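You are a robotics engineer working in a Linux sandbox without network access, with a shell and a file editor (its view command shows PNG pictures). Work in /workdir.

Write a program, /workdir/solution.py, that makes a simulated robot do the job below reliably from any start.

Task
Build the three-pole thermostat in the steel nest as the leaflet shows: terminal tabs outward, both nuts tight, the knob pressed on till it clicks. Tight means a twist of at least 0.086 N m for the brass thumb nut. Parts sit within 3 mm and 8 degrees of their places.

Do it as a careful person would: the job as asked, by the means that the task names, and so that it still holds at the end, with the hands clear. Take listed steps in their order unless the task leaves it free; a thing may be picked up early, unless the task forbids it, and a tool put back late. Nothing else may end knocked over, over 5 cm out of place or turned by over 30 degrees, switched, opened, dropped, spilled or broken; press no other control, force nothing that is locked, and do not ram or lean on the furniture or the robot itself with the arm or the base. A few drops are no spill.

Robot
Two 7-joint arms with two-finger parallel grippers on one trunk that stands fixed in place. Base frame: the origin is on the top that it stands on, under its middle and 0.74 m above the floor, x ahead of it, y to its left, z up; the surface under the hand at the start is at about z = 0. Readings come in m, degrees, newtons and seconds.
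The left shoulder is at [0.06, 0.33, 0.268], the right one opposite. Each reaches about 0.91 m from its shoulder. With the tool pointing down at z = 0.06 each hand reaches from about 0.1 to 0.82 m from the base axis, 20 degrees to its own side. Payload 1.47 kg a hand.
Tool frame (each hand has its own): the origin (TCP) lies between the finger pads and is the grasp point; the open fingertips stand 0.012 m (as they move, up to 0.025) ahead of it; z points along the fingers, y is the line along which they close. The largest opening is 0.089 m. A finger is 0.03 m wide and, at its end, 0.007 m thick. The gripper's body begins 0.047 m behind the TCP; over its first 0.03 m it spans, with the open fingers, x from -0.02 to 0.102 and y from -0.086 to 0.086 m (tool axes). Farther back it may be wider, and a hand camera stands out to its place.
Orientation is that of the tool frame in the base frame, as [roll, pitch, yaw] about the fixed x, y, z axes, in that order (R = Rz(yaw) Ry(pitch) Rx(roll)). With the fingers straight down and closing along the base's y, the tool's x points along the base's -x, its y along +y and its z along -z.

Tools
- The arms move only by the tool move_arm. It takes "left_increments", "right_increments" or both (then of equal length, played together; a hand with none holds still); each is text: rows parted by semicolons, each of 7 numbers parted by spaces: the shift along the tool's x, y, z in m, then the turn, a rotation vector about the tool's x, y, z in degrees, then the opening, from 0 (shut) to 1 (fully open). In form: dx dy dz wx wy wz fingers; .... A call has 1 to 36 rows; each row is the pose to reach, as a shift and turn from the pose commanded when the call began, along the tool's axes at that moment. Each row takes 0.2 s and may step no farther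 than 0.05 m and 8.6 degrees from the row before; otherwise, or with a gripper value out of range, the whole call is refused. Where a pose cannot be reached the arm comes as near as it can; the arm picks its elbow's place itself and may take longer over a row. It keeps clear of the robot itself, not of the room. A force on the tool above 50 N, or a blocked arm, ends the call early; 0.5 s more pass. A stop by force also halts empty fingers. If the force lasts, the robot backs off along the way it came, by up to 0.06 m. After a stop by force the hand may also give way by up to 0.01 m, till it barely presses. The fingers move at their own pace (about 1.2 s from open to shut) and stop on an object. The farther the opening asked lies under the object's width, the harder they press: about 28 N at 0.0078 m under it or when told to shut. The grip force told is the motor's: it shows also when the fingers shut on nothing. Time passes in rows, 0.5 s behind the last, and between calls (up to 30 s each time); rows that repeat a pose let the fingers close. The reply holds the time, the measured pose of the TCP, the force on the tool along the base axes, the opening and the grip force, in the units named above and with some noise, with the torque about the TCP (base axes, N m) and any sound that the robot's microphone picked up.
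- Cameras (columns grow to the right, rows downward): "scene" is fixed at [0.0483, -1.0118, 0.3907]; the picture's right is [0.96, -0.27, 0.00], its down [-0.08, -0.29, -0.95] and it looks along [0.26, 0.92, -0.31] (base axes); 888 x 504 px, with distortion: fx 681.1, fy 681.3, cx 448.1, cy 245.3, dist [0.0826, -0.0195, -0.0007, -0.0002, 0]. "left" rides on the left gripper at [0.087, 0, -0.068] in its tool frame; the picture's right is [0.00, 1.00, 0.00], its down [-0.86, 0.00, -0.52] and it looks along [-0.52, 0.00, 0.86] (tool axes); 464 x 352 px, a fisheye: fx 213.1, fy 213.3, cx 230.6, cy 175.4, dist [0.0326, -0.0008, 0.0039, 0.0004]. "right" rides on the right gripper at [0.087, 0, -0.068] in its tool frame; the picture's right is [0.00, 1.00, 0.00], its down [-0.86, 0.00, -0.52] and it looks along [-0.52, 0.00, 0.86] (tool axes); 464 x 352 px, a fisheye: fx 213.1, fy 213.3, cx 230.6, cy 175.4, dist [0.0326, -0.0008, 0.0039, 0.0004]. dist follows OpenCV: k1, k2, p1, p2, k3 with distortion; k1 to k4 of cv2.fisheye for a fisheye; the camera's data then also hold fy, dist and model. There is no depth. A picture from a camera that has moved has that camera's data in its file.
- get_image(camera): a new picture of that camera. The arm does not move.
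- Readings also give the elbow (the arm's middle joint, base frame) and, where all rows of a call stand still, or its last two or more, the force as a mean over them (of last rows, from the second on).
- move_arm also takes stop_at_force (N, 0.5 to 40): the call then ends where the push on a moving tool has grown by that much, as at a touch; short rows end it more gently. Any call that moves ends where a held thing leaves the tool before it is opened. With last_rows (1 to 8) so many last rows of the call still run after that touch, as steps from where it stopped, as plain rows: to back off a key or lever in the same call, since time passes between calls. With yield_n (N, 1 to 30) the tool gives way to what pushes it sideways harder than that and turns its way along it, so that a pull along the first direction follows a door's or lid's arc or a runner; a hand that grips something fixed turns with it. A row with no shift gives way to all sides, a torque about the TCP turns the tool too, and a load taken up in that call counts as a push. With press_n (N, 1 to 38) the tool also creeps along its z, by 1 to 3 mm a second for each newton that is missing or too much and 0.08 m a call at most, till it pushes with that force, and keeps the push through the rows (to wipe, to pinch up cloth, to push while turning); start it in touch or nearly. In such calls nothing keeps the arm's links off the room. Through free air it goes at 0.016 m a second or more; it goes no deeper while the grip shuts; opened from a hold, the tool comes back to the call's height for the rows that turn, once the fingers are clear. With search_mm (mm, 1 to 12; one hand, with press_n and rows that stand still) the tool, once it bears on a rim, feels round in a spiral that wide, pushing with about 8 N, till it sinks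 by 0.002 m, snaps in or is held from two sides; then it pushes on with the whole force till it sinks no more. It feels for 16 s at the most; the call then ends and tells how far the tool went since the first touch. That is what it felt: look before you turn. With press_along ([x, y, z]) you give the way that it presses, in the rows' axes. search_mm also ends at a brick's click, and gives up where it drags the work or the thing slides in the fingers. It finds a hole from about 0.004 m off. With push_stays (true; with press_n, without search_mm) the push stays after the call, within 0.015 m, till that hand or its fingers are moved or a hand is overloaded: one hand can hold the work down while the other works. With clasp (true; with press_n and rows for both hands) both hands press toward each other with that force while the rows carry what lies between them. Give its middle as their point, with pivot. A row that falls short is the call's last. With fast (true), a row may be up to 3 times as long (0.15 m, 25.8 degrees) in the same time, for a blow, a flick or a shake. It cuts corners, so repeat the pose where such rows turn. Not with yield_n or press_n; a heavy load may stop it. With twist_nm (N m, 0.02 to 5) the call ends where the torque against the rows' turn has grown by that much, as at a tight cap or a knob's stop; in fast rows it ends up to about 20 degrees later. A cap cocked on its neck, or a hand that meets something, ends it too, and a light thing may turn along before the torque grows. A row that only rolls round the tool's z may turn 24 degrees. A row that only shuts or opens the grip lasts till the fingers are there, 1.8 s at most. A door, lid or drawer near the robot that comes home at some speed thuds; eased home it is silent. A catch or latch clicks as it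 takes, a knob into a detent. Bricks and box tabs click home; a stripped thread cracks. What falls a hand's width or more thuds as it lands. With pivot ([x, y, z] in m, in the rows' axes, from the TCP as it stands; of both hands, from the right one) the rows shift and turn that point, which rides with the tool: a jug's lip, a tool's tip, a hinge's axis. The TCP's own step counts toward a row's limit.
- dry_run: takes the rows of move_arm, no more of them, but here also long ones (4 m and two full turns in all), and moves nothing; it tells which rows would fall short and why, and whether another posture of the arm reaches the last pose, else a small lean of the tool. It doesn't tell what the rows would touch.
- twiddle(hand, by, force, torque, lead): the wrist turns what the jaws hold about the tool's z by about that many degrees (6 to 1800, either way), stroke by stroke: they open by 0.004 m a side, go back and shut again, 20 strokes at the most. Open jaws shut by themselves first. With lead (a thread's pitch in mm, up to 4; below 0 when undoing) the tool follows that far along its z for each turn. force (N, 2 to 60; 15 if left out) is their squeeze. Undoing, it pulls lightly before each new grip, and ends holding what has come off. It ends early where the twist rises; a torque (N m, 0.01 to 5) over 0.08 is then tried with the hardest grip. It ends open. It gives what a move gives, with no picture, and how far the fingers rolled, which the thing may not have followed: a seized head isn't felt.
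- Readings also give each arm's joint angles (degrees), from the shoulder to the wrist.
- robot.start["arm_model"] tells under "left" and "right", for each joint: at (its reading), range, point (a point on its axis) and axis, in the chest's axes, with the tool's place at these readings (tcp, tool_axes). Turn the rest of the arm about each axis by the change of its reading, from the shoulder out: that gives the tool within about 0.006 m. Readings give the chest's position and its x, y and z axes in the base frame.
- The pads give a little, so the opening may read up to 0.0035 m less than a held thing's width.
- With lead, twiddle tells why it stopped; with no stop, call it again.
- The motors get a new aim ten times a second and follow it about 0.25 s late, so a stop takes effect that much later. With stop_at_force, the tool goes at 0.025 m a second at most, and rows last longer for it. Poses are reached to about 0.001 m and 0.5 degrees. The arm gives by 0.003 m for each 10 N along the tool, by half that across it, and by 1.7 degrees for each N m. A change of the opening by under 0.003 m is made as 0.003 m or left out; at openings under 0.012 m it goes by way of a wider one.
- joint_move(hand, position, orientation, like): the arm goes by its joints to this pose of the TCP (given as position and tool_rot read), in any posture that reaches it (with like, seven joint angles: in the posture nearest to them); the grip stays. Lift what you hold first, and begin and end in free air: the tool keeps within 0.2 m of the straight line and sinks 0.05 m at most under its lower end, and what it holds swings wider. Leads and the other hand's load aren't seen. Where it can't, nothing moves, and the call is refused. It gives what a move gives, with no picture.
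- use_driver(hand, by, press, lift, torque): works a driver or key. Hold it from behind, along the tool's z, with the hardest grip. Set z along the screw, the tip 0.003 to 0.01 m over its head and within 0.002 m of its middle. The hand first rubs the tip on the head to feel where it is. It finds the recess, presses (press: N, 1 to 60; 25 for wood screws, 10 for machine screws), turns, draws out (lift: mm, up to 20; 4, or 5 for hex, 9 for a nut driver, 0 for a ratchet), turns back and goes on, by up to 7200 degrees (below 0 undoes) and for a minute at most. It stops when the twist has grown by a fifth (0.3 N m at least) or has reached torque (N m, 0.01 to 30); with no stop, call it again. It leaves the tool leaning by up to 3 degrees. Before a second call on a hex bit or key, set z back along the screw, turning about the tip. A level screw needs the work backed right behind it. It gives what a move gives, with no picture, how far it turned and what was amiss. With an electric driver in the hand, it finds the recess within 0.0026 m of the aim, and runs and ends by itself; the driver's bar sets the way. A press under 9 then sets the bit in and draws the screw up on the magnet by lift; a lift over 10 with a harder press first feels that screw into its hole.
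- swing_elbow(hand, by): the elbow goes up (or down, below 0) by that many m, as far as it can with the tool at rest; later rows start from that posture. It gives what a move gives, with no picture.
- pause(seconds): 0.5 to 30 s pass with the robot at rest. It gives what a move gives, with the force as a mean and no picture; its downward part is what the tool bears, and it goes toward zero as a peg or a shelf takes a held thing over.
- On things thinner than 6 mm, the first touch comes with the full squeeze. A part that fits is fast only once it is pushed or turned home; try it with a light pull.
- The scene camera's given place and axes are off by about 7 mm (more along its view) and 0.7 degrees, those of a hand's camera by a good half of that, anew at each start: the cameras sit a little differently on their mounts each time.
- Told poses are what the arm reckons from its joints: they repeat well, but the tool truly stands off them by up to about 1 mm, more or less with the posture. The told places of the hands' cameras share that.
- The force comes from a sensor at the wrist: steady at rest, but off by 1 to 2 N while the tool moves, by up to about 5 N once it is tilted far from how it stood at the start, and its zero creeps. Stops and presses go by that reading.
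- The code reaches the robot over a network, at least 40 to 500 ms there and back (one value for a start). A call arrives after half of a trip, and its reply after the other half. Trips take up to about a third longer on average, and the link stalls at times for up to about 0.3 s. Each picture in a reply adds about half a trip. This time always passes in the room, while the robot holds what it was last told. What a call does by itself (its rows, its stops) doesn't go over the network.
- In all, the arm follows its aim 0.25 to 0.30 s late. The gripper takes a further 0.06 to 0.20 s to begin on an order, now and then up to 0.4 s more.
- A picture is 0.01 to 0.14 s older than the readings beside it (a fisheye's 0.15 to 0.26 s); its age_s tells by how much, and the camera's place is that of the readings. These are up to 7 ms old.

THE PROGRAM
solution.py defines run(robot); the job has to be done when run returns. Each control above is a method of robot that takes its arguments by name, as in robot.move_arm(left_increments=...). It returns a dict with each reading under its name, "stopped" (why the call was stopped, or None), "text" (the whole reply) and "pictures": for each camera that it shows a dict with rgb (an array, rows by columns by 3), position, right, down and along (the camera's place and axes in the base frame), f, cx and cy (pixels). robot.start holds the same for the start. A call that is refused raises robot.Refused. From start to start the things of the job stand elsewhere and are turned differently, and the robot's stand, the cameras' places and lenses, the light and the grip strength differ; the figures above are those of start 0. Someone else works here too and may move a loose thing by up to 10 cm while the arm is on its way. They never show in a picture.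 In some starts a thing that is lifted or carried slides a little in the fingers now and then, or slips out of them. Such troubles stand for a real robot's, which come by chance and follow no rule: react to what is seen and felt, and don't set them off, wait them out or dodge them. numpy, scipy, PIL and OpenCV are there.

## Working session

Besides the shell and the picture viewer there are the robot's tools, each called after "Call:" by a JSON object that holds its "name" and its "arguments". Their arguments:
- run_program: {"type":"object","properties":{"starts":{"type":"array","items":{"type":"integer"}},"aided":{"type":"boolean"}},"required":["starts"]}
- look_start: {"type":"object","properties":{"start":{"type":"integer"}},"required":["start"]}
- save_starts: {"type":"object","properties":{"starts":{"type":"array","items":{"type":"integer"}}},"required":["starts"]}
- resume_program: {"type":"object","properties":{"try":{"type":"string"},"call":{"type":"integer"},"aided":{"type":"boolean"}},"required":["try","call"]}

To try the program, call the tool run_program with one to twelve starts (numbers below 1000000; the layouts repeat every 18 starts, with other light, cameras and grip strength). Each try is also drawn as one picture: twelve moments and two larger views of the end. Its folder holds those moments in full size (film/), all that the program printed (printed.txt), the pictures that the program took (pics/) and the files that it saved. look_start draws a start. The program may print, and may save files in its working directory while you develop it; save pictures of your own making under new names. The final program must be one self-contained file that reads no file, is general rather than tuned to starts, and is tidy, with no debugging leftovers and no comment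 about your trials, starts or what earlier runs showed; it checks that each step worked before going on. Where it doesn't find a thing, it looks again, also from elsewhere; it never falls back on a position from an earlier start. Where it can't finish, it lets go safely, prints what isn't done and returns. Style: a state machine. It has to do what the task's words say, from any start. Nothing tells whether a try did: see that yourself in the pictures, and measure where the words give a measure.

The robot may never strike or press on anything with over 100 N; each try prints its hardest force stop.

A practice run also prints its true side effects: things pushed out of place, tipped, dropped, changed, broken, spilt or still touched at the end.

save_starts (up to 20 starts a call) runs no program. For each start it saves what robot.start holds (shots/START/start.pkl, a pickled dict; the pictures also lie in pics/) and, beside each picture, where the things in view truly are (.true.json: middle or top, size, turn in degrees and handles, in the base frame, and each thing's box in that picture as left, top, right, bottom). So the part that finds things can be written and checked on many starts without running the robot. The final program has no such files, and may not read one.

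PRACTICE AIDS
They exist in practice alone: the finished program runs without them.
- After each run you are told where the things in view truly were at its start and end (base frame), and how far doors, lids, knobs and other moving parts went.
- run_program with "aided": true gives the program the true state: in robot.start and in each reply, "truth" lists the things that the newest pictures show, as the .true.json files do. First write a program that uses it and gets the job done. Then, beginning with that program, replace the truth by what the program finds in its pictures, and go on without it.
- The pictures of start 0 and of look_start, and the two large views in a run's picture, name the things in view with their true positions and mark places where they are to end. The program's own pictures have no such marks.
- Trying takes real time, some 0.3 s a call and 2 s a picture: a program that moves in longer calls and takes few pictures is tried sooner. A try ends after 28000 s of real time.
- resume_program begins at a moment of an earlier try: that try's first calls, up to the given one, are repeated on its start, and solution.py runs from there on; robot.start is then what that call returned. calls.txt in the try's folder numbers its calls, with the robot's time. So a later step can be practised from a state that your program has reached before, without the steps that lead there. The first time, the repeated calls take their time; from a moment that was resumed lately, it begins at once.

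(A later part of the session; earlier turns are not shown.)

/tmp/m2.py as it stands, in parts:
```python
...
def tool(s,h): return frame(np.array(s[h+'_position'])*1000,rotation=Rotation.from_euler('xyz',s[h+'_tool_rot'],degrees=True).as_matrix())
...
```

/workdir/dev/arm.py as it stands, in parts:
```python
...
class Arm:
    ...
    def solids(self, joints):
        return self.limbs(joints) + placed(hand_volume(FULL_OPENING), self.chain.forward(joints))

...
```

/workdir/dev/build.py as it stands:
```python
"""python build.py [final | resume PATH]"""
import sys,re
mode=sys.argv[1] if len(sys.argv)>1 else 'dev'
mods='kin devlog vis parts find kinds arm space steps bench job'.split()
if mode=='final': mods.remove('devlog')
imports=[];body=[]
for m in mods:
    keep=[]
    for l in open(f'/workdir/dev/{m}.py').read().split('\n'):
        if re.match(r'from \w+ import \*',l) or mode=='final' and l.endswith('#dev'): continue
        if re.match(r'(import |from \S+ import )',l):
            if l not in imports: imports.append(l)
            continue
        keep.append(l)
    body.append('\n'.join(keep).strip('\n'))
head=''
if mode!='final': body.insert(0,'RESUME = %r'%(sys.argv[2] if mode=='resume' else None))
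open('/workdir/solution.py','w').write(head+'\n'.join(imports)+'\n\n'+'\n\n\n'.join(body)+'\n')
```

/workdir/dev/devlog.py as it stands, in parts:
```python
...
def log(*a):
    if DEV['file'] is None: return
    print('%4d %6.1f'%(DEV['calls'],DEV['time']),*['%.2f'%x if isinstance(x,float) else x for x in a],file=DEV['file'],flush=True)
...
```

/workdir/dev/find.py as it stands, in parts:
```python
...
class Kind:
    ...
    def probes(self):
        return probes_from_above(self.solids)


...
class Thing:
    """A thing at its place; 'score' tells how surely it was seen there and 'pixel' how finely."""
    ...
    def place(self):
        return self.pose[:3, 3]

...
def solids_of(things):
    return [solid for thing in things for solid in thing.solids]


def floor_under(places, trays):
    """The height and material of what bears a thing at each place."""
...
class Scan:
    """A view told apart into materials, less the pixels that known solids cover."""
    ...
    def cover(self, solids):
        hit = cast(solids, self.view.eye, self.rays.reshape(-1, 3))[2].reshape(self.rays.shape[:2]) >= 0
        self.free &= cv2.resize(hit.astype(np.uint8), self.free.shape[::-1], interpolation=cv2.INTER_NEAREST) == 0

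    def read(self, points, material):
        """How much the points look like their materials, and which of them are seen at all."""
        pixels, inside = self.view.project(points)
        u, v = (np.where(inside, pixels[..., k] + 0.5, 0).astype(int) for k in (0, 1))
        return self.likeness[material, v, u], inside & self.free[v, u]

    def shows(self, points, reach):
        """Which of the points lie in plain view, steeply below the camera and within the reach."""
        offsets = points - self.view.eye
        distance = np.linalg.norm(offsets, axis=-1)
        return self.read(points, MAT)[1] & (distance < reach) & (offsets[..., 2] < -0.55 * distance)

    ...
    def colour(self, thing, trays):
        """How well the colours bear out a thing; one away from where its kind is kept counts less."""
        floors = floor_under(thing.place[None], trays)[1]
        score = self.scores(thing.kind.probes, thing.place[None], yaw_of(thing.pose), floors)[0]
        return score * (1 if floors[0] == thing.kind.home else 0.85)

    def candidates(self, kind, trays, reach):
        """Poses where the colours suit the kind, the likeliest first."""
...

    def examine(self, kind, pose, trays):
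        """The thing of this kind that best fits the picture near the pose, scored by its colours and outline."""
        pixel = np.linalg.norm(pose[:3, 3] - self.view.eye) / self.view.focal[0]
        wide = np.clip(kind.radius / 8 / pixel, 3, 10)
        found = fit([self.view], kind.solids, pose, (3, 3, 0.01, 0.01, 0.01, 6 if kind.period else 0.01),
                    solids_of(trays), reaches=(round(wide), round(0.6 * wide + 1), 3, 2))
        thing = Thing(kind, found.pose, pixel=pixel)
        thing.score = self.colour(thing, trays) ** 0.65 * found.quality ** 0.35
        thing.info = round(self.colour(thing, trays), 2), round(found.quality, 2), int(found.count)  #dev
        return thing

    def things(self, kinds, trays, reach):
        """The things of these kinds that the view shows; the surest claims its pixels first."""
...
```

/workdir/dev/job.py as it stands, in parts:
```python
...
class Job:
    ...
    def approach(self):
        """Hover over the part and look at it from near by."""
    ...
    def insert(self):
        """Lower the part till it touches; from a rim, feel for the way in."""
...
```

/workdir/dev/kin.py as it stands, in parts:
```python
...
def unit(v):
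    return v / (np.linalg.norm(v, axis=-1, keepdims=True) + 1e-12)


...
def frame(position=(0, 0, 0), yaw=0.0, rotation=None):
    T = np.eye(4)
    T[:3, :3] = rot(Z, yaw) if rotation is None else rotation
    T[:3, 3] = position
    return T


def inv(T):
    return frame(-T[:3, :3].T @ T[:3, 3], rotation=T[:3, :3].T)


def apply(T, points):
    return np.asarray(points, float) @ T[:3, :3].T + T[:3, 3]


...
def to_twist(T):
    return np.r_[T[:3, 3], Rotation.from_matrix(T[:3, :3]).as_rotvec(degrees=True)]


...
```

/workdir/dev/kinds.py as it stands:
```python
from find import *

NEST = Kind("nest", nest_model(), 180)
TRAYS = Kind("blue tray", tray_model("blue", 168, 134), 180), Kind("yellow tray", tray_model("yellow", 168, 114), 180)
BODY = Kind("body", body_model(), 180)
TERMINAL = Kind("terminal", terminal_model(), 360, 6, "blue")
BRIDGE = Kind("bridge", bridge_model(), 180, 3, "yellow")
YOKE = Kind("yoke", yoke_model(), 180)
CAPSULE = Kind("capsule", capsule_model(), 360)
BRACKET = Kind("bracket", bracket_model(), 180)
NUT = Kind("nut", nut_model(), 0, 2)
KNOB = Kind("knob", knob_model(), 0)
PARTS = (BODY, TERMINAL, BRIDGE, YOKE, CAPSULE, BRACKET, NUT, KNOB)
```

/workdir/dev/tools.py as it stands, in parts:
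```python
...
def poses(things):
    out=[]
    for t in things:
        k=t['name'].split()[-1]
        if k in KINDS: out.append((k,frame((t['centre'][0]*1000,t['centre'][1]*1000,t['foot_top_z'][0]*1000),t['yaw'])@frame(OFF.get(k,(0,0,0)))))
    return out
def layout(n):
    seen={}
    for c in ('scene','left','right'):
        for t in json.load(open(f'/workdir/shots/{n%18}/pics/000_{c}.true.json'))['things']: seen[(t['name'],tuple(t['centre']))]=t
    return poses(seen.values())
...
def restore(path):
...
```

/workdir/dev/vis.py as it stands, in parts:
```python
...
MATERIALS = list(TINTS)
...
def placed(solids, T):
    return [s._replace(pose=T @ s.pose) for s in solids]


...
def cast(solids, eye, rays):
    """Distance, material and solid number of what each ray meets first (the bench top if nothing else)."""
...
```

View /tmp/o.png

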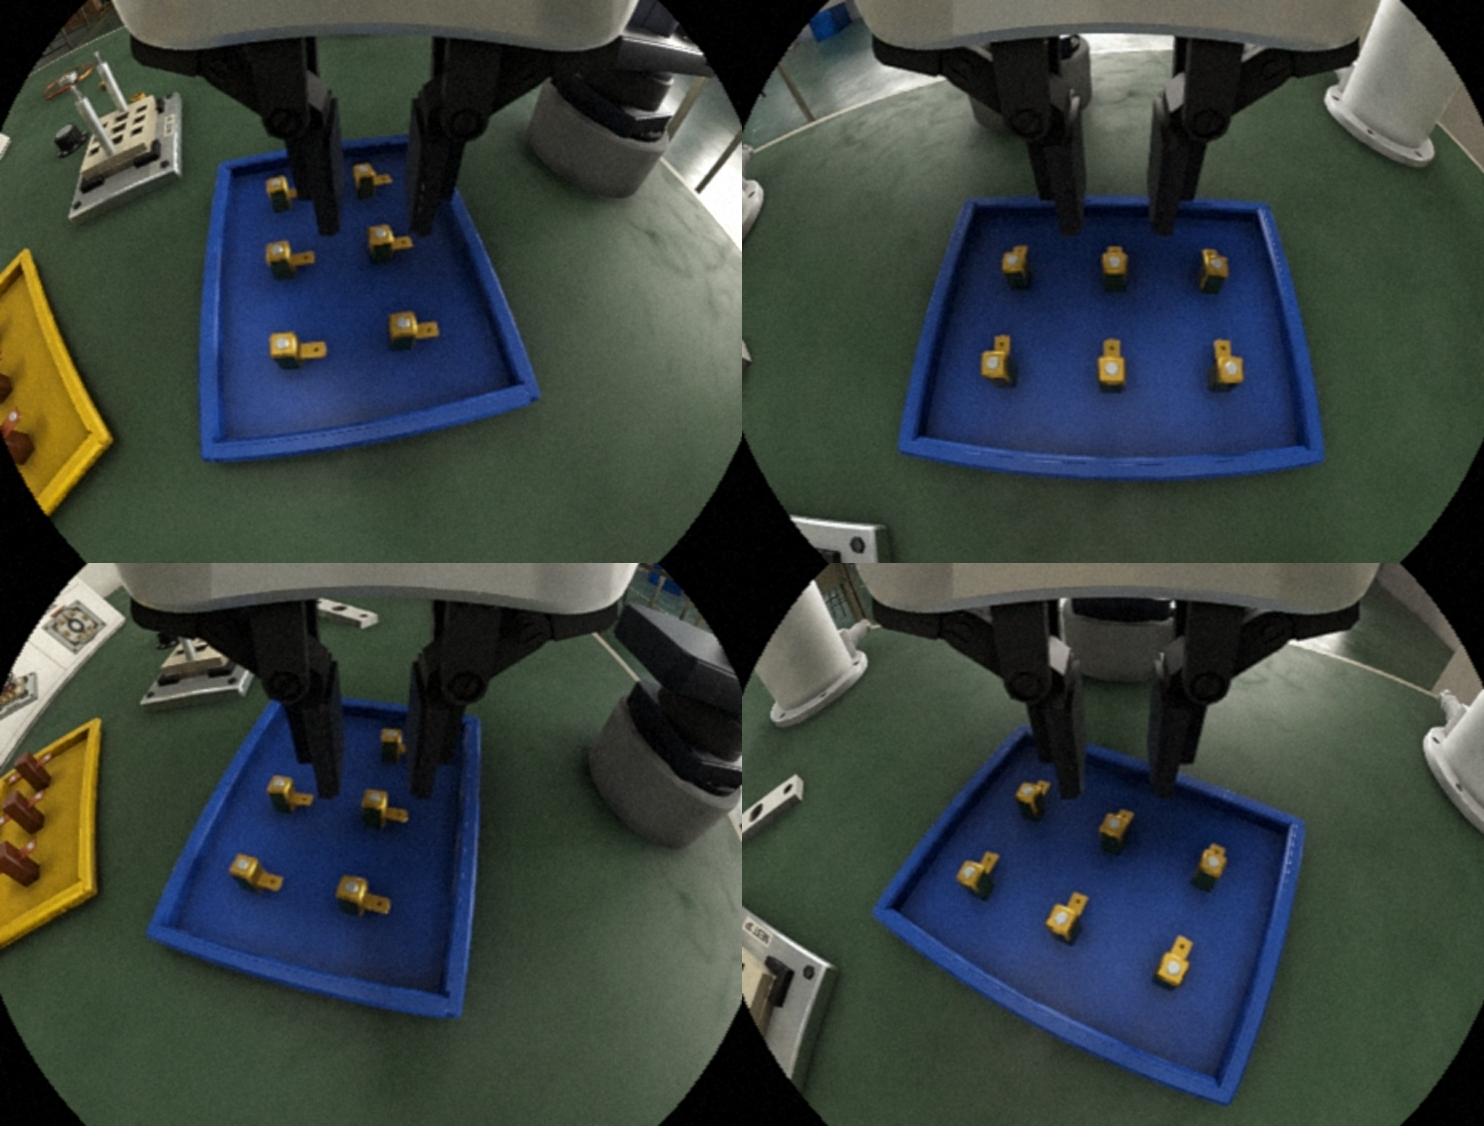

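```bash
cd /workdir/dev; cat > /tmp/v2.py <<'E'
import sys; sys.path.insert(0,'/workdir/dev')
from tools import *
fs=sorted(glob.glob('/workdir/runs/015_start0/*approach.pkl'))[2:4]
print([(len(p),MATERIALS[m] if m>=0 else 'floor',round(w,1),p.mean(0).round()) for p,m,w in TERMINAL.probes.groups])
for f in fs:
    v=restore(f); trays=[t for t in v.loose if t.kind in TRAYS]
    sc=Scan(v,v.furniture+solids_of(v.assembly)); sc.cover([s for t in trays for s in t.solids[1:]])
    C=sc.candidates(TERMINAL,trays,300)
    for k,P in layout(0):
        if k!='terminal': continue
        c=min(C,key=lambda c:np.linalg.norm(c[:3,3]-P[:3,3])); t=sc.examine(TERMINAL,P,trays); u=sc.examine(TERMINAL,c,trays)
        print(to_twist(inv(P)@c)[[0,1,5]],'%.2f'%sc.colour(Thing(TERMINAL,c),trays),u.info,'| true',to_twist(inv(P)@t.pose)[[0,1,5]],t.info,'%.2f'%sc.colour(Thing(TERMINAL,P),trays))
E
python /tmp/v2.py
```

```text
[(6, 'brass', np.float64(5.5), array([ 1.,  2., 18.])), (6, 'brass', np.float64(5.2), array([-0., -9.,  9.])), (8, 'floor', np.float64(1.5), array([-10.,  -9.,  12.])), (8, 'floor', np.float64(1.5), array([ -3., -21.,   9.])), (8, 'floor', np.float64(1.5), array([  8., -14.,   9.])), (8, 'floor', np.float64(1.5), array([10., -0., 18.])), (8, 'floor', np.float64(1.5), array([ 3., 10., 18.])), (8, 'floor', np.float64(1.5), array([-10.,   6.,  18.]))]
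[-0.74  0.24  2.  ] 0.98 (np.float64(0.92), np.float64(0.77), 54) | true [ 0.02 -0.79 -0.07] (np.float64(0.92), np.float64(0.79), 55) 0.97
[-2.65 -1.04 87.  ] 0.97 (np.float64(0.9), np.float64(0.67), 38) | true [-0.83 -0.87  0.66] (np.float64(0.94), np.float64(0.85), 53) 0.92
[-3.67 -2.8  22.  ] 0.93 (np.float64(0.84), np.float64(0.68), 34) | true [-0.14 -1.59 -3.03] (np.float64(0.84), np.float64(0.96), 47) 0.79
[  0.93   6.4  -28.  ] 0.45 (np.float64(0.45), np.float64(0.16), 11) | true [-1.03 -0.78  2.14] (np.float64(0.98), np.float64(0.87), 62) 0.94
[ -1.87  -0.87 117.  ] 0.99 (np.float64(0.94), np.float64(0.56), 31) | true [-0.81 -0.48  0.87] (np.float64(0.88), np.float64(0.94), 59) 0.84
[-1.09 -2.49 97.  ] 0.84 (np.float64(0.82), np.float64(0.88), 35) | true [ 0.02 -1.22 -5.12] (np.float64(0.7), np.float64(0.92), 37) 0.67
[ 0.77 -0.57 17.  ] 0.99 (np.float64(0.95), np.float64(0.64), 39) | true [0.82 0.65 1.05] (np.float64(0.95), np.float64(0.82), 50) 0.96
[-0.21  1.91 27.  ] 0.97 (np.float64(0.92), np.float64(0.73), 44) | true [0.11 0.44 0.46] (np.float64(0.93), np.float64(0.92), 54) 0.95
[ 0.81  0.14 -8.  ] 0.97 (np.float64(0.97), np.float64(0.8), 47) | true [ 0.64 -0.1   0.02] (np.float64(0.97), np.float64(0.83), 49) 0.96
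[ 0.05  1.09 17.  ] 0.99 (np.float64(1.0), np.float64(0.61), 43) | true [ 0.51  0.06 -0.37] (np.float64(0.97), np.float64(0.89), 62) 0.96
[-0.81 -0.05 12.  ] 0.98 (np.float64(0.97), np.float64(0.88), 67) | true [0.47 0.37 0.49] (np.float64(0.97), np.float64(0.91), 69) 0.96
[ 1.82 -1.54  7.  ] 0.98 (np.float64(0.95), np.float64(0.84), 58) | true [ 0.68 -0.68  1.26] (np.float64(0.94), np.float64(0.84), 58) 0.94
```

```bash
cd /workdir/dev; python - <<'E'
s=open('find.py').read()
s=s.replace('''    def examine(self, kind, pose, trays):
''','''    def matched(self, kind, poses, trays):
        """Of the poses, each shifted sideways as suits it best, the one that explains most of the picture."""
        eye, centre = self.view.eye, apply(poses[0], kind.cloud).mean(0)
        cell = max(0.6 * np.linalg.norm(centre - eye) / self.view.focal[0], kind.radius / 30)
        size, play = int((1.3 * kind.radius + 0.8 * kind.height) / cell), int(8 / cell) + 1
        ticks = np.arange(-size - play, size + play + 1) * cell
        grid = centre + np.stack([*np.meshgrid(ticks, ticks), np.zeros((len(ticks),) * 2)], -1)
        floor, seen = self.read(grid, floor_under(centre[None], trays)[1][0])
        gains = {s.material: (self.read(grid, s.material)[0] - floor) * seen for s in kind.solids}
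        rays, options = unit(grid[play:-play, play:-play] - eye), []
        for pose in poses:
            solids = placed(kind.solids, pose)
            depth, material, number = (a.reshape(rays.shape[:2]) for a in cast(solids, eye, rays.reshape(-1, 3)))
            tops = np.array([s.pose[2, 3] + abs(s.pose[2, :3]) @ s.half for s in solids] + [np.inf])
            upward = eye[2] + depth * rays[..., 2] > tops[number] - 0.5
            layers = [(gain, upward & (material == key)) for key, gain in gains.items()]
            layers.append(((0.6 - 0.9 * floor) * seen, (number >= 0) & ~upward))
            total = sum(cv2.matchTemplate(gain.astype(np.float32), mask.astype(np.float32), cv2.TM_CCORR)
                        for gain, mask in layers)
            row, column = np.unravel_index(np.argmax(total), total.shape)
            options.append((total.max(), frame(np.array([column - play, row - play, 0]) * cell) @ pose))
        return max(options, key=lambda option: option[0])[1]

    def examine(self, kind, pose, trays):
''')
s=s.replace('''        wide = np.clip(kind.radius / 8 / pixel, 3, 10)
''','''        wide = np.clip(kind.radius / 8 / pixel, 3, 10)
        if kind.radius < 30:
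            pose = self.matched(kind, [pose @ frame(yaw=yaw) for yaw in range(0, kind.period or 1, 10)], trays)
''')
open('find.py','w').write(s)
E
cat > /tmp/v3.py <<'E'
import sys; sys.path.insert(0,'/workdir/dev')
from tools import *
fs=sorted(glob.glob('/workdir/runs/015_start0/*approach.pkl'))[2:12]
for f in fs:
    v=restore(f); trays=[t for t in v.loose if t.kind in TRAYS]
    sc=Scan(v,v.furniture+solids_of(v.assembly)); sc.cover([s for t in trays for s in t.solids[1:]]); t0=time.time()
    T=sc.things([TERMINAL],trays,300); out=[]
    for t in T:
        P=min([P for k,P in layout(0) if k=='terminal'],key=lambda P:np.linalg.norm(t.place-P[:3,3]))
        out.append('%4.1f %4.1f %4.0f |%.2f'%(*to_twist(inv(P)@t.pose)[[0,1,5]],t.score))
    print('%.1fs'%(time.time()-t0),'  '.join(out))
E
python /tmp/v3.py
```

```text
1.5s -1.0 -0.8    2 |0.94  -0.8 -0.5    1 |0.90  -0.8 -0.9    0 |0.90  -0.2 -1.6   -2 |0.88   0.0 -0.8    0 |0.86   0.6 -1.2  -10 |0.77
1.1s  0.5  0.1   -0 |0.94   0.4  0.4    1 |0.94   0.1  0.4    0 |0.93   0.6 -0.1    0 |0.92   0.8  0.6    1 |0.91   0.7 -0.7    1 |0.90
1.4s -0.2 -0.4   -1 |0.86   0.1 -0.3    1 |0.86  -0.7 -0.8    2 |0.85  -0.4 -0.5   -1 |0.84  -0.2 -1.1   11 |0.74
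1.2s  0.5  0.7    2 |0.93  -0.2  0.3    2 |0.93   0.5 -0.6    1 |0.92  -0.1  0.7   -0 |0.90  -0.2  0.1    1 |0.88   0.2 -0.3   -0 |0.87
1.5s -0.6 -0.5   -0 |0.90   0.2 -0.6    0 |0.88  -0.8 -1.0    2 |0.87  -0.7 -0.6   -0 |0.86  -0.4 -1.0   -0 |0.84   0.5  0.0  108 |0.70
1.1s  0.7 -0.5    1 |0.94   0.5 -0.2    0 |0.93   0.8  0.6    2 |0.89   0.4  0.8    0 |0.89   0.3  0.4    1 |0.89   0.3  0.2    0 |0.88
1.4s -0.9 -0.2    1 |0.90  -1.0 -0.6    1 |0.89  -0.2 -0.4    0 |0.87  -0.8 -0.4    0 |0.86  -0.6 -0.8    1 |0.83  -1.9 -1.6  -49 |0.63
1.6s -0.0  0.8   -1 |0.94   0.2 -0.1    1 |0.93  -0.3  0.5    0 |0.92  -0.4  0.7    1 |0.91   0.3  0.9    1 |0.90   0.0  0.4   -0 |0.87
2.1s -0.7 -0.9    2 |0.91  -0.4 -0.4    1 |0.90  -0.8 -0.2    3 |0.90  -0.1 -0.9   -0 |0.86   0.3 -0.4    0 |0.85   0.4 -0.6   25 |0.63
1.5s  0.4  0.4    0 |0.91   0.5 -0.2    1 |0.91   0.3  0.6   -0 |0.91   1.0  1.3    1 |0.89   0.2  1.2   -0 |0.87   0.1  0.9    1 |0.86
```

```bash
cd /workdir/dev; python build.py; cat > lg.sh <<'E'
#!/bin/bash
# lg.sh RUN [from] [to] : short log
grep -v "route\|picture\|== \(choose\|carry\|align\|insert\|release\|grasp\|approach\|check\)\|stop_at_force': [97]}" /workdir/runs/$1*/log.txt | grep -v "^ *[0-9]* *[0-9.]* [a-z]*(" | sed -n "${2:-1},${3:-400}p" | cut -c1-${W:-170}
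E
chmod +x lg.sh
```

```text
(no output)
```

Call:
{"name": "run_program", "arguments": {"starts": [0]}}

```text
start 0: the program ran to its end; ended at 1252 s after 384 calls; force stops 0; side effects: none; picture: runs/016_start0/film.png
truly, at the start (base frame, m): ceramic switch body middle [0.222, 0.233, 0.036], turned -124.0 degrees; brass terminal middle [0.195, 0.076, 0.013], turned -107.0 degrees; brass terminal middle [0.185, 0.032, 0.013], turned -102.0 degrees; brass terminal middle [0.176, -0.011, 0.013], turned -97.0 degrees; brass terminal middle [0.24, 0.065, 0.013], turned -107.0 degrees; brass terminal middle [0.23, 0.022, 0.013], turned -102.0 degrees; brass terminal middle [0.221, -0.021, 0.013], turned -97.0 degrees; contact bridge middle [0.404, 0.064, 0.02], turned -59.0 degrees; contact bridge middle [0.425, 0.025, 0.02], turned -63.0 degrees; contact bridge middle [0.445, -0.013, 0.02], turned -67.0 degrees; pusher yoke middle [0.222, -0.238, 0.005], turned 136.0 degrees; sensor capsule middle [0.492, -0.486, 0.008], turned -2.0 degrees; spindle bracket middle [0.331, -0.487, 0.016], turned -163.0 degrees; brass thumb nut middle [0.334, -0.254, 0.005], turned 84.0 degrees; brass thumb nut middle [0.395, -0.363, 0.005], turned 162.0 degrees; dial knob middle [0.413, -0.23, 0.01], turned 33.0 degrees
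truly, at the end (base frame, m): ceramic switch body middle [0.33, -0.15, 0.048], turned -90.0 degrees; brass terminal middle [0.306, -0.131, 0.029], turned -90.0 degrees; brass terminal middle [0.306, -0.168, 0.029], turned -90.0 degrees; brass terminal middle [0.306, -0.15, 0.029], turned -90.0 degrees; brass terminal middle [0.354, -0.169, 0.029], turned 90.0 degrees; contact bridge middle [0.33, -0.168, 0.035], turned -90.0 degrees; contact bridge middle [0.33, -0.13, 0.035], turned -90.0 degrees; contact bridge middle [0.33, -0.149, 0.036], turned -90.0 degrees; pusher yoke middle [0.33, -0.149, 0.055], turned 90.0 degrees; sensor capsule middle [0.329, -0.149, 0.064], turned 91.0 degrees; spindle bracket middle [0.331, -0.15, 0.084], turned -90.0 degrees; brass thumb nut middle [0.33, -0.185, 0.081], turned 71.0 degrees; brass thumb nut middle [0.33, -0.115, 0.081], turned -174.0 degrees; dial knob middle [0.331, -0.15, 0.097], turned 3.0 degrees
The thermostat is built.
```

```bash
cd /workdir/dev; W=150 ./lg.sh 016 | grep -v "plan\|shown\|correction" | head -150
```

```text
   0    0.0 == orient switch body
   0    0.0 leaflet 0.95 [  6.  220.   -0.   -0.    0.    2.5]
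   0    0.0 == calibrate switch body
  12   28.2 cal left [ 3.52  0.5   5.91 -0.07  0.08  0.03] 0.91 534
  12   28.2 nest [-4.28  3.48  0.   -0.    0.   -0.07] 0.95
  12   28.2 == calibrate switch body
  16   51.4 posture off by [-35.  -5.  29.  -0.  16.   2. -15.] (0.33624068491051406, 0.224634635016687)
  26   66.6 cal right [ 0.73 -1.86 -1.2  -0.03  0.11 -0.06] 0.99 486
  26   66.6 nest [ 0.07  0.91 -0.   -0.    0.    0.07] 1.00
  35   98.2 width 54.00 tool off [-0.04  0.03  0.13  0.   -0.    0.17]
  39  106.6 held [-0.43  0.    0.46  0.07 -0.07 -0.18] 0.91 483
  39  106.6 register [-1.17  0.52  0.01 -0.17  0.14  0.1 ] 1.00 241 base [ 0. -0.  0. -0. -0. -0.] 1.00 241
  41  112.3 height 0.03 True off [ 0.48 -0.46  0.03  0.02 -0.2  -0.19]
  44  116.2 register [-1.37  0.62 -0.08  0.07  0.17 -0.03] 1.00 328 base [-0. -0. -0. -0.  0. -0.] 1.00 328
  44  116.2 seated [ 0.2  -0.55 -0.38 -0.01  0.22 -0.11] 0.94 443
  49  131.2 width 10.00 tool off [ 0.14  0.29 -0.19  0.   -0.1   0.04]
  53  138.3 held [-0.47  0.51 -0.04  0.01  0.03 -0.06] 0.78 25
  53  138.3 register [-0.87  0.55 -0.41 -0.25  0.55 -0.13] 0.98 731 base [ 0.11 -0.18  0.   -0.01 -0.    0.09] 0.95 421
  55  144.0 height -0.15 True off [-0.15  0.63 -0.15  0.23 -0.22 -0.27]
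  58  147.4 register [-1.19  0.72 -0.11 -0.15  0.51 -0.18] 0.99 730 base [ 0.03 -0.07  0.01 -0.01 -0.   -0.01] 0.96 432
  58  147.4 seated [-0.04  0.26  0.15  0.07  0.1  -1.48] 0.85 33
  60  154.3 posture off by [-45.  -0.  45.   0.   1.  -0.  -1.] (0.48106887162614576, 0.30014058216462036)
  66  168.8 width 10.00 tool off [-0.06 -0.3   0.41  0.1   0.1   0.43]
  71  181.0 held [ 0.27 -0.05  0.04 -0.02 -0.02  0.02] 0.92 33
  71  181.0 register [-0.72 -0.6   0.28 -0.07 -0.03 -0.16] 0.93 476 base [ 0.08 -0.07 -0.01 -0.   -0.   -0.21] 0.91 207
  73  186.7 height -0.35 True off [ 0.07 -0.42 -0.35  0.06  0.01  0.01]
  76  190.5 register [-0.89 -0.87  0.37 -0.11  0.09 -0.13] 0.94 520 base [-0.01 -0.01 -0.03 -0.   -0.    0.02] 0.89 234
  76  190.5 seated [-0.26 -0.06  0.74 -0.24 -0.17 -1.6 ] 0.88 53
  84  213.4 width 10.00 tool off [-0.09  0.45  0.21 -0.1   0.1  -0.22]
  88  220.9 held [ 0.28  0.02  0.02 -0.01  0.12  0.03] 0.72 26
  88  220.9 register [-1.26  0.74 -0.26  0.    0.4  -0.17] 0.95 476 base [ 0.06 -0.13  0.   -0.    0.    0.18] 0.93 230
  90  226.5 height 0.34 True off [-0.34  0.12  0.34 -0.01  0.11 -0.09]
  93  229.9 register [-1.12  0.76  0.19 -0.01  0.16 -0.06] 0.95 521 base [ 0.    0.04 -0.02  0.    0.   -0.03] 0.92 227
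  93  229.9 seated [ 0.06  0.66 -0.2  -0.4   0.32 -1.32] 0.93 50
  95  236.7 posture off by [-38.  -2.  39.  -0.  10.   1.  -8.] (0.5230135656087842, 0.37590848704719915)
 101  250.6 width 10.00 tool off [ 0.09 -0.36  0.41 -0.   -0.   -0.1 ]
 106  262.4 held [ 0.11  0.62 -0.02  0.01  0.15 -0.07] 0.84 26
 106  262.4 register [-0.71 -0.9   0.03 -0.19 -0.09  0.01] 0.92 711 base [-0.01  0.08 -0.01  0.   -0.    0.13] 0.89 293
 108  267.4 height 6.07 True off [-0.29  0.15  6.07  0.1  -0.13 -0.27]
 109  270.1       ~ move_arm {'press_n': 8, 'search_mm': 3} z 54.3 F [-0.4, -0.3, 0.2] w 10.0 ['the right tool went since the first touch: [-0.0003, -
 109  270.1 height -0.06
 112  273.5 register [-0.87 -0.79  0.06 -0.09  0.04 -0.15] 0.93 722 base [-0.08 -0.02  0.01  0.   -0.   -0.13] 0.90 302
 112  273.5 seated [-0.01  0.11  0.01 -0.12  0.02 -0.5 ] 0.82 27
 120  295.8 width 10.00 tool off [ 0.03  0.48 -0.49 -0.   -0.    0.05]
 124  303.3 held [-0.54 -0.32 -0.03  0.    0.1  -0.02] 0.55 11
 124  303.3 register [-1.23  0.65 -0.05 -0.    0.37 -0.13] 0.91 574 base [-0.11 -0.1   0.   -0.    0.    0.1 ] 0.90 224
 126  308.4 height 3.82 True off [ 0.08  0.44  3.82 -0.15  0.   -0.25]
 129  311.9 register [-1.17  0.75  0.06 -0.    0.3  -0.12] 0.93 634 base [-0.03 -0.1  -0.01 -0.    0.    0.09] 0.92 220
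 129  311.9 seated [ 0.02  0.02  0.39  0.71  0.48 -2.01] 0.88 45
 136  328.5 width 10.00 tool off [-0.33  0.15 -0.09 -0.1  -0.2  -0.26]
 141  340.7 held [ 0.07 -0.15  0.   -0.    0.12 -0.01] 0.74 14
 141  340.7 register [-0.86 -0.81  0.15 -0.04  0.02 -0.14] 0.92 626 base [ 0.04  0.04  0.    0.    0.   -0.09] 0.89 208
 143  345.8 height 4.21 True off [-0.37 -0.41  4.21 -0.2   0.09 -0.06]
 146  349.3 register [-0.94 -0.87 -0.06 -0.08 -0.07 -0.07] 0.94 656 base [-0.05 -0.01 -0.    0.    0.   -0.05] 0.92 207
 146  349.3 seated [-0.39  0.21  1.09 -0.35 -0.48 -1.96] 0.88 44
 161  383.9 width 13.90 tool off [ 0.11 -0.33 -0.48  0.1  -0.   -0.18]
 165  391.1 held [ 0.1   0.15  0.13 -0.02 -0.11  0.09] 0.65 37
 165  391.1 register [-0.94 -0.81 -0.07 -0.06  0.04 -0.08] 0.94 638 base [ 0.03  0.01  0.    0.    0.   -0.08] 0.90 203
 167  395.8 height 6.09 True off [ 0.15 -0.25  6.09 -0.   -0.16  0.01]
 168  403.1       ~ move_arm {'press_n': 8, 'search_mm': 3} z 68.8 F [-0.3, -0.8, -0.1] w 13.9 ['the right tool went since the first touch: [-0.0023, 
 168  403.1 height 0.40
 171  406.5 register [-1.46 -1.07  0.17 -0.23 -0.52 -0.17] 0.88 594 base [ 0.16  0.22 -0.01  0.01  0.   -0.1 ] 0.84 205
 171  406.5 seated [ 0.04  0.02  0.54  1.   -0.1   0.58] 0.65 70
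 173  413.1 posture off by [-30.   3.  31.  -1. -17.   2.  12.] (0.6792993573032632, 0.2875483903009556)
 178  423.3 width 13.90 tool off [-0.04 -0.37 -0.18  0.2   0.1  -0.05]
 182  430.3 held [-0.2   0.01  0.07 -0.04 -0.13  0.3 ] 0.85 61
 182  430.3 register [-1.29 -0.49 -0.33 -0.12 -0.39 -0.15] 0.82 763 base [-0.04  0.31  0.01  0.   -0.    0.27] 0.68 154
 184  436.1 height 0.34 True off [ 0.58 -0.06  0.34  0.13 -0.15 -0.11]
 187  439.4 register [-1.2  -0.71  0.06 -0.23 -0.23 -0.19] 0.84 788 base [ 0.06  0.12  0.01  0.    0.   -0.07] 0.70 189
 187  439.4 seated [ 0.22 -0.    0.16  0.38  0.23  0.51] 0.81 88
 187  439.4 == search bridge 3
 187  439.4 search [411.16   8.79   8.  ] 250 True
 188  444.4 posture off by [-33.   1.  34.  -0.  -2.   0.   2.] (0.4574927174249884, 0.22360677504513357)
 192  452.2 == search bridge 3
 192  452.2 search [411.33  48.79   8.  ] 250 True
 196  463.8 == search bridge 3
 196  463.8 search [411.33  48.79   8.  ] 250 True
 200  475.3 == search bridge 3
 200  475.3 search [411.33  48.79   8.  ] 250 True
 204  486.2 == search bridge 3
 204  486.2 search [411.33  48.79   8.  ] 250 True
 208  498.1 == search bridge 3
 208  498.1 search [411.33  48.79   8.  ] 250 True
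 212  509.5 == search bridge 3
 212  509.5 search [411.33  48.79   8.  ] 250 True
 216  521.4 == search bridge 3
 216  521.4 search [411.33  48.79   8.  ] 250 True
 220  533.3 == search bridge 3
 220  533.3 search [411.33  48.79   8.  ] 250 True
 224  544.9 == search bridge 3
 224  544.9 search [411.33  48.79   8.  ] 250 True
 228  556.9 == search bridge 3
 228  556.9 search [411.33  48.79   8.  ] 250 True
 232  568.9 == search bridge 3
 232  568.9 search [411.33  48.79   8.  ] 250 True
 236  579.8 == search bridge 3
 236  579.8 search [411.33  48.79   8.  ] 250 True
 240  591.0 == search bridge 3
 240  591.0 search [411.33  48.79   8.  ] 250 True
 244  602.4 == search bridge 3
 244  602.4 search [411.33  48.79   8.  ] 250 True
 251  622.2 width 13.90 tool off [-0.18  0.06 -0.28  0.    0.1  -0.28]
 255  629.8 held [-0.37  0.09  0.03 -0.05 -0.03  0.21] 0.69 22
 255  629.8 register [-1.17 -1.12  0.01 -0.12 -0.17 -0.06] 0.89 441 base [ 0.01  0.01 -0.03  0.    0.   -0.13] 0.84 152
 257  635.6 height 0.07 True off [-0.08 -0.62  0.07 -0.08  0.25 -0.2 ]
 260  639.0 register [-0.97 -0.84 -0.16 -0.07  0.12 -0.  ] 0.93 477 base [-0.27 -0.01 -0.02 -0.   -0.   -0.07] 0.90 155
 260  639.0 seated [ 0.02 -0.17  0.1   0.53  0.06 -1.42] 0.59 52
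 261  645.3 posture off by [ 52. -12. -34.  -2. -26.   8.  29.] (0.6833803526396773, 0.3158690255573478)
 265  659.9 posture off by [-26.   4.  31.  -1. -24.   3.  15.] (1.5176059716426316, 0.20010448346051152)
 270  669.5 width 24.00 tool off [-0.47 -0.21  0.08  0.    0.1  -0.06]
 274  676.1 held [-0.2   0.13 -0.   -0.01  0.01  0.05] 0.87 203
 274  676.1 register [-0.06 -1.06 -0.1   0.08  0.26  0.08] 0.85 459 base [ 0.03 -0.1   0.01 -0.    0.    0.11] 0.75 85
 277  686.4 height 0.09 True off [-0.42 -0.24  0.09 -0.14  0.09  0.08]
 280  690.1 register [-0.14 -0.87  0.3   0.05  0.31  0.06] 0.85 468 base [-0.12 -0.18  0.   -0.    0.    0.15] 0.87 93
 280  690.1 seated [-0.61 -0.26  0.31  0.13  0.34 -0.19] 0.97 214
 282  701.5 posture off by [ 41.  -7. -28.  -1. -20.   5.  23.] (0.8802290271053209, 0.24459414989468936)
 288  715.4 width 32.40 tool off [-0.05  0.62 -0.21  0.1   0.    0.06]
 290  722.2 posture off by [-33.  -3.  34.  -1.  17.   2. -13.] (1.0109859774253114, 0.2773751259349904)
 293  725.8 held [ 0.41  0.01 -0.12  0.07  0.64 -0.17] 0.79 403
 293  725.8 register [-0.96  0.45  0.08  0.04  0.48 -0.07] 0.88 480 base [-0.37 -0.27  0.04  0.    0.    0.04] 0.91 86
 295  731.2 height -0.11 False off [ 0.37 -0.93 -0.11 -0.01 -0.09  0.25]
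 298  735.1 register [-0.77  0.46 -0.13  0.02  0.44 -0.09] 0.92 530 base [ 0.28 -0.11 -0.01 -0.   -0.   -0.15] 0.98 89
 298  735.1 seated [ 0.03 -0.5   0.08  0.01 -0.83  0.27] 0.84 397
 305  752.8 width 40.00 tool off [ 0.04  0.08 -0.45 -0.2  -0.1  -0.03]
 309  760.5 held [ 0.13 -0.04  0.03  0.18 -0.06 -0.03] 0.93 204
 309  760.5 register [-1.    0.21 -0.11  0.16  0.6   0.04] 0.90 507 base [ 0.02 -0.17  0.    0.   -0.   -0.04] 0.71 22
 311  766.8 height -0.13 True off [ 0.28 -0.43 -0.13 -0.32  0.11 -0.1 ]
 314  770.5 register [-0.84  0.71 -0.18  0.09  0.67  0.02] 0.92 563 base [ 0.08 -0.06 -0.   -0.   -0.   -0.03] 0.93 13
 314  770.5 seated [ 0.18  0.06  0.87 -0.17 -0.73 -0.11] 0.90 142
 320  791.7 width 15.60 tool off [0.16 0.26 0.25 0.1  0.2  0.1 ]
 324  799.4 held [-0.   -0.12  0.03 -0.   -0.11  0.  ] 0.93 41
 324  799.4 register [-0.5   0.55  0.02  0.16  0.64  0.05] 0.90 507 base [-0.23 -0.08  0.03  0.    0.    0.06] 0.89 58
 326  804.8 height 4.51 True off [-0.57  0.41  4.51 -0.1  -0.22  0.32]
 326  804.8 == tighten nut 1
 327  868.3       ~ twiddle {'by': 1800, 'lead': 0.8, 'torque': 0.14} z 106.0 F [-0.5, -0.2, -0.4] w 24.0 ['fingers rolled: 1150.0', 'strokes: 7']
 327  868.3 height 2.72
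 328  929.7       ~ twiddle {'by': 1800, 'lead': 0.8, 'torque': 0.14} z 103.2 F [-0.2, -0.2, -0.1] w 24.0 ['fingers rolled: 900.0', 'strokes: 6']
 328  929.7 height -0.09
 329  955.2       ~ twiddle {'by': 1800, 'lead': 0.8, 'torque': 0.14} z 102.8 F [-0.6, -0.3, -0.5] w 24.0 ['fingers rolled: 122.0', 'strokes: 3', 'sto
 329  955.2 height -0.48
 332  958.5 register [-0.57 -0.71 -0.17  0.15 -0.13 -0.  ] 0.83 627 base [-0.01  0.18  0.01  0.    0.   -0.03] 0.94 146
 332  958.5 seated [-0.24 -0.04  0.46  0.12 -0.62 -0.  ] 0.98 62
 336  981.2 posture off by [-27.   8.  40.  -2. -34.   6.  18.] (1.3361072716103874, 0.22360023137027912)
 337  981.2 == search nut 2
 337  981.2 search [ 329.98 -270.87    8.  ] 250 True
 338  986.2 posture off by [-18.   5.  38.  -1. -27.   3.  11.] (0.7036835774302239, 0.14142134726243705)
 345 1009.3 width 16.10 tool off [-0.08  0.06  0.25 -0.   -0.   -0.  ]
 349 1015.3 held [-0.38 -0.11  0.04  0.   -0.05 -0.  ] 0.80 39
 349 1015.3 register [-0.06 -0.91  0.11 -0.17  0.14  0.12] 0.88 524 base [ 0.1   0.07 -0.    0.    0.   -0.04] 0.81 39
 351 1020.2 height 4.39 True off [-0.12  0.16  4.39 -0.18 -0.04  0.32]
```

View /workdir/runs/016_start0/film.png

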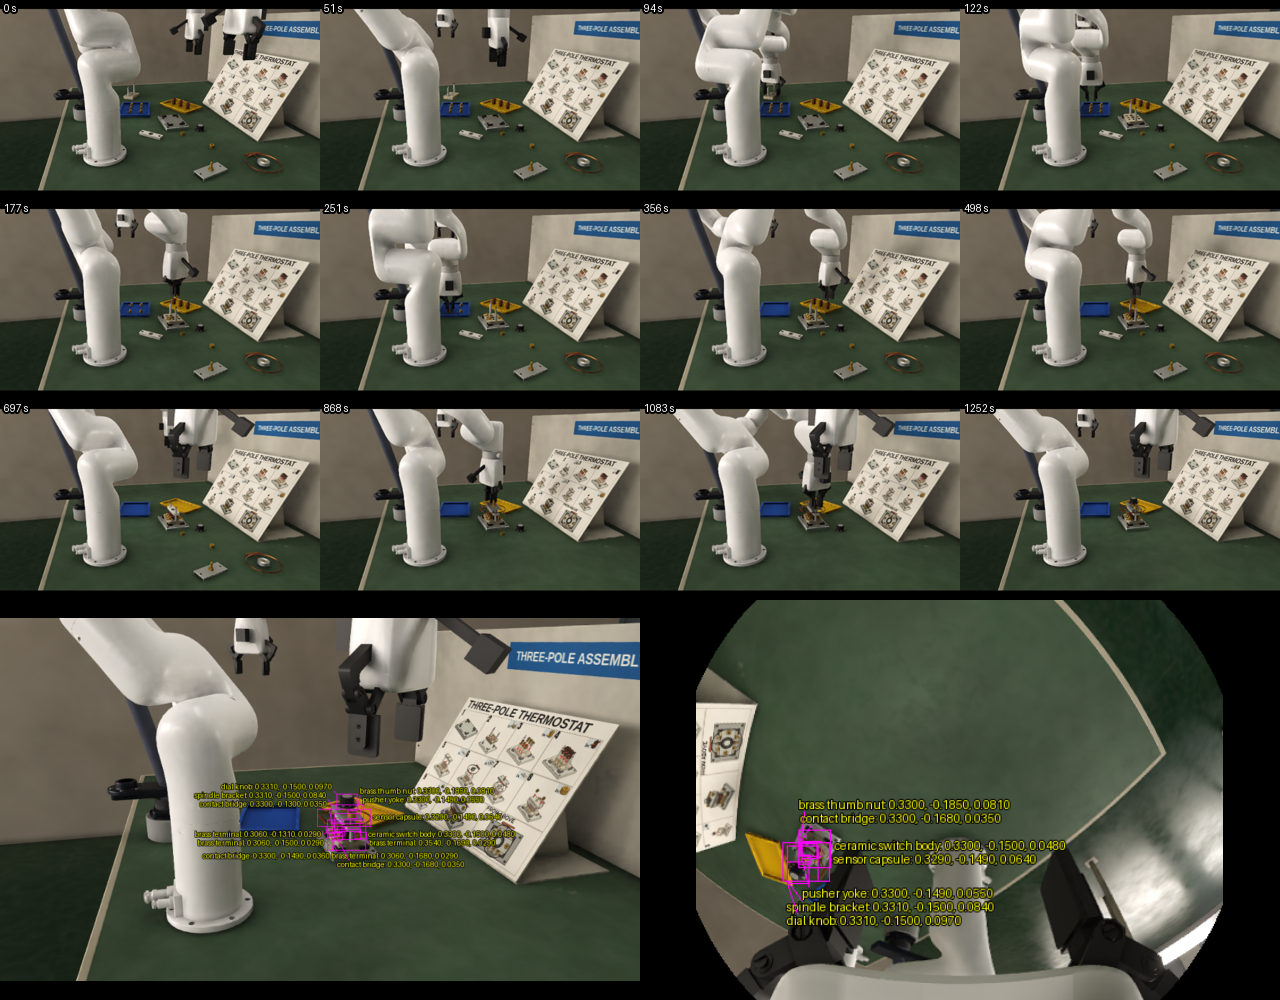

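```bash
cd /workdir/dev; grep -n -A7 "== approach bridge 3" ../runs/016_start0/log.txt | sed -n 1,18p | cut -c1-200;  grep -n -A7 "== approach nut 2" ../runs/016_start0/log.txt | head -8| cut -c1-200; W=170 ./lg.sh 016 | grep -v "plan\|shown\|correction" | tail -24
```

```text
285: 190  446.3 == approach bridge 3
286- 190  446.3 plan right brid(404,62,123|0.95) (14, 23, 0.0, -5.0) 28 cost 36.50 True [ 330.   -168.77   19.96    0.     -0.     90.09]
287- 190  446.3 route right [411.   9. 258.] [407.  58.  72.] [ 48.  22.   0. 116.  -0.  42. 105.]
288- 192  452.2       picture 040_approach
289- 192  452.2 shown 
290- 192  452.2 == choose bridge 3
291- 192  452.2 brac(331,-487,17|0.98) yoke(221,-238,136|0.89) nut(334,-254,-0|0.97) nut(395,-362,-0|0.95) knob(413,-230,0|0.79) caps(492,-490,-1|0.68) brac(225,-234,141|0.65) blue(207,28,78|0.90) yel
292- 192  452.2 == search bridge 3
--
298: 194  457.9 == approach bridge 3
299- 194  457.9 plan right brid(404,64,119|0.95) (14, 23, 0.0, -5.0) 28 cost 33.59 True [ 330.   -168.77   19.96    0.     -0.     90.09]
300- 194  457.9 route right [411.  49. 258.] [407.  59.  72.] [ 48.  22.   0. 116.  -0.  42. 109.]
301- 196  463.8       picture 042_approach
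302- 196  463.8 shown 
303- 196  463.8 == choose bridge 3
304- 196  463.8 brac(331,-487,17|0.98) nut(395,-362,-0|0.95) knob(413,-230,0|0.79) caps(492,-490,-1|0.68) blue(207,28,78|0.90) yoke(221,-239,136|0.88) nut(333,-255,-0|0.97) yell(424,24,118|0.93)
305- 196  463.8 == search bridge 3
--
606: 332  958.5 == approach nut 2
607- 332  958.5 plan left nut(333,-254,-0|0.98) (16, 2.5, 0.0, -0.0) 30 cost 54.72 True [ 330.43 -185.26   75.96   -0.      0.      0.09]
608- 332  958.5 route right [ 329. -115.  122.] [ 240. -544.  300.] [-50. -40.   0. 139.   0.  80.   0.]
609- 333  968.5 route left [240. 544. 300.] [ 333. -254.   72.] [ 65.  44.   0.  80.  -0.  56. -25.]
610- 336  981.2 posture off by [-27.   8.  40.  -2. -34.   6.  18.] (1.3361072716103874, 0.22360023137027912)
611- 337  981.2       picture 083_approach
612- 337  981.2 shown 
613- 337  981.2 == choose nut 2
 352 1082.8       ~ twiddle {'by': 1800, 'lead': 0.8, 'torque': 0.14} z 105.6 F [-0.3, 0.6, 0.0] w 24.8 ['fingers rolled: 1060.0', 'strokes: 7']
 352 1082.8 height 2.19
 353 1143.2       ~ twiddle {'by': 1800, 'lead': 0.8, 'torque': 0.14} z 103.7 F [-0.4, 1.0, 0.2] w 24.8 ['fingers rolled: 900.0', 'strokes: 6']
 353 1143.2 height 0.30
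 354 1176.7       ~ twiddle {'by': 1800, 'lead': 0.8, 'torque': 0.14} z 103.2 F [-0.3, 0.5, 0.3] w 24.4 ['fingers rolled: 183.0', 'strokes: 4', 'stopped: the twist at the
 354 1176.7 height -0.19
 357 1179.9 register [-0.   -0.8   0.13 -0.28  0.12 -0.19] 0.83 489 base [-0.12 -0.2  -0.02  0.    0.   -0.19] 1.00 82
 357 1179.9 seated [-0.61  0.13  0.23  0.31 -0.02 -0.  ] 0.88 57
 363 1202.3 width 28.10 tool off [-0.04  0.11  0.53  0.1   0.    0.2 ]
 366 1207.3 held [-0.64 -0.02  0.03 -0.02 -0.06 -0.  ] 0.99 88
 366 1207.3 register [-0.4  -0.61  0.34 -0.29  0.   -0.24] 0.88 594 base [ 0.07  0.13  0.01  0.    0.   -0.26] 0.91 60
 368 1214.1 height 1.37 True off [0.87 0.15 1.37 0.21 0.14 0.23]
 370 1217.5 == click knob
 373 1223.9       ~ move_arm {'stop_at_force': 4} z 132.6 F [-0.6, 0.4, 0.8] w 0.0 ["stopped in row 11 (left hand): the force on the tool changed by as much as was asked;
 374 1225.9 push 12 [-2.2  2.7  7.9] [-0.19 -0.41  1.29]
 375 1228.1 push 22 [-4.2  5.4 16.2] [ 0.01 -0.51  1.19]
 376 1230.3 push 31 [-5.6  9.7 26. ] [ 0.01 -0.61  0.99]
 377 1232.5 push 37 [-4.2  8.6 30.8] [-0.09 -0.61  0.89]
 378 1234.8 push 42 [-4.5  9.4 36.2] [-0.19 -0.61  0.49]
 379 1236.8       ~ move_arm {} z 131.0 F [-5.9, 10.9, 41.2] w 0.0 ['heard: snap']
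 379 1236.8 push 46 [-5.6  9.9 41.4] [-0.09 -0.31 -0.21]
 382 1240.5 register [-0.22 -0.66  0.63 -0.46  0.12 -0.08] 0.87 621 base [-0.    0.01 -0.01 -0.    0.    0.01] 0.97 63
 382 1240.5 seated [ 0.13  0.11 -0.64 -0.55 -0.22  0.  ] 0.96 101
 382 1240.5 == finish 
```

```bash
cd /workdir/dev; cat > /tmp/v4.py <<'E'
import sys; sys.path.insert(0,'/workdir/dev')
from tools import *
ims=[]
for f,K in (('040',BRIDGE),('083',NUT)):
    v=restore(glob.glob(f'/workdir/runs/016_start0/{f}*.pkl')[0]); trays=[t for t in v.loose if t.kind in TRAYS]
    sc=Scan(v,v.furniture+solids_of(v.assembly)+v.other); sc.cover([s for t in trays for s in t.solids[1:]])
    t=min([t for t in v.loose if t.kind is K],key=lambda t:np.linalg.norm(t.place-v.tool[:3,3])); u=sc.examine(K,t.pose,trays); print('true',u.info,to_twist(inv(t.pose)@u.pose),sc.shows(t.cloud,300).mean())
    T=sc.things([K],trays,300); print([(r.place.round(),r.info) for r in sc.rejected])
    im=v.rgb.copy(); im[~sc.free]=im[~sc.free]*0.6+(80,0,0)
    ims.append(cv2.resize(im.astype(np.uint8)[::-1,::-1,::-1],None,fx=1.6,fy=1.6,interpolation=cv2.INTER_CUBIC))
cv2.imwrite('/tmp/o.png',grid(ims,2))
E
python /tmp/v4.py
```

```text
true (np.float64(0.66), np.float64(0.91), 105) [ 1.06 -0.34 -0.   -0.    0.   -2.69] 0.8478260869565217
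[(array([404.,  63.,   4.]), (np.float64(0.66), np.float64(0.9), 104)), (array([446., -52.,   4.]), (np.float64(0.41), np.float64(0.3), 32)), (array([419.,  75.,   4.]), (np.float64(0.38), np.float64(0.16), 14))]
true (np.float64(0.63), np.float64(0.89), 50) [ 0.58 -1.68  0.   -0.   -0.   -0.  ] 1.0
[(array([ 334., -255.,    0.]), (np.float64(0.63), np.float64(0.89), 50)), (array([ 334., -255.,    0.]), (np.float64(0.63), np.float64(0.89), 50))]
```

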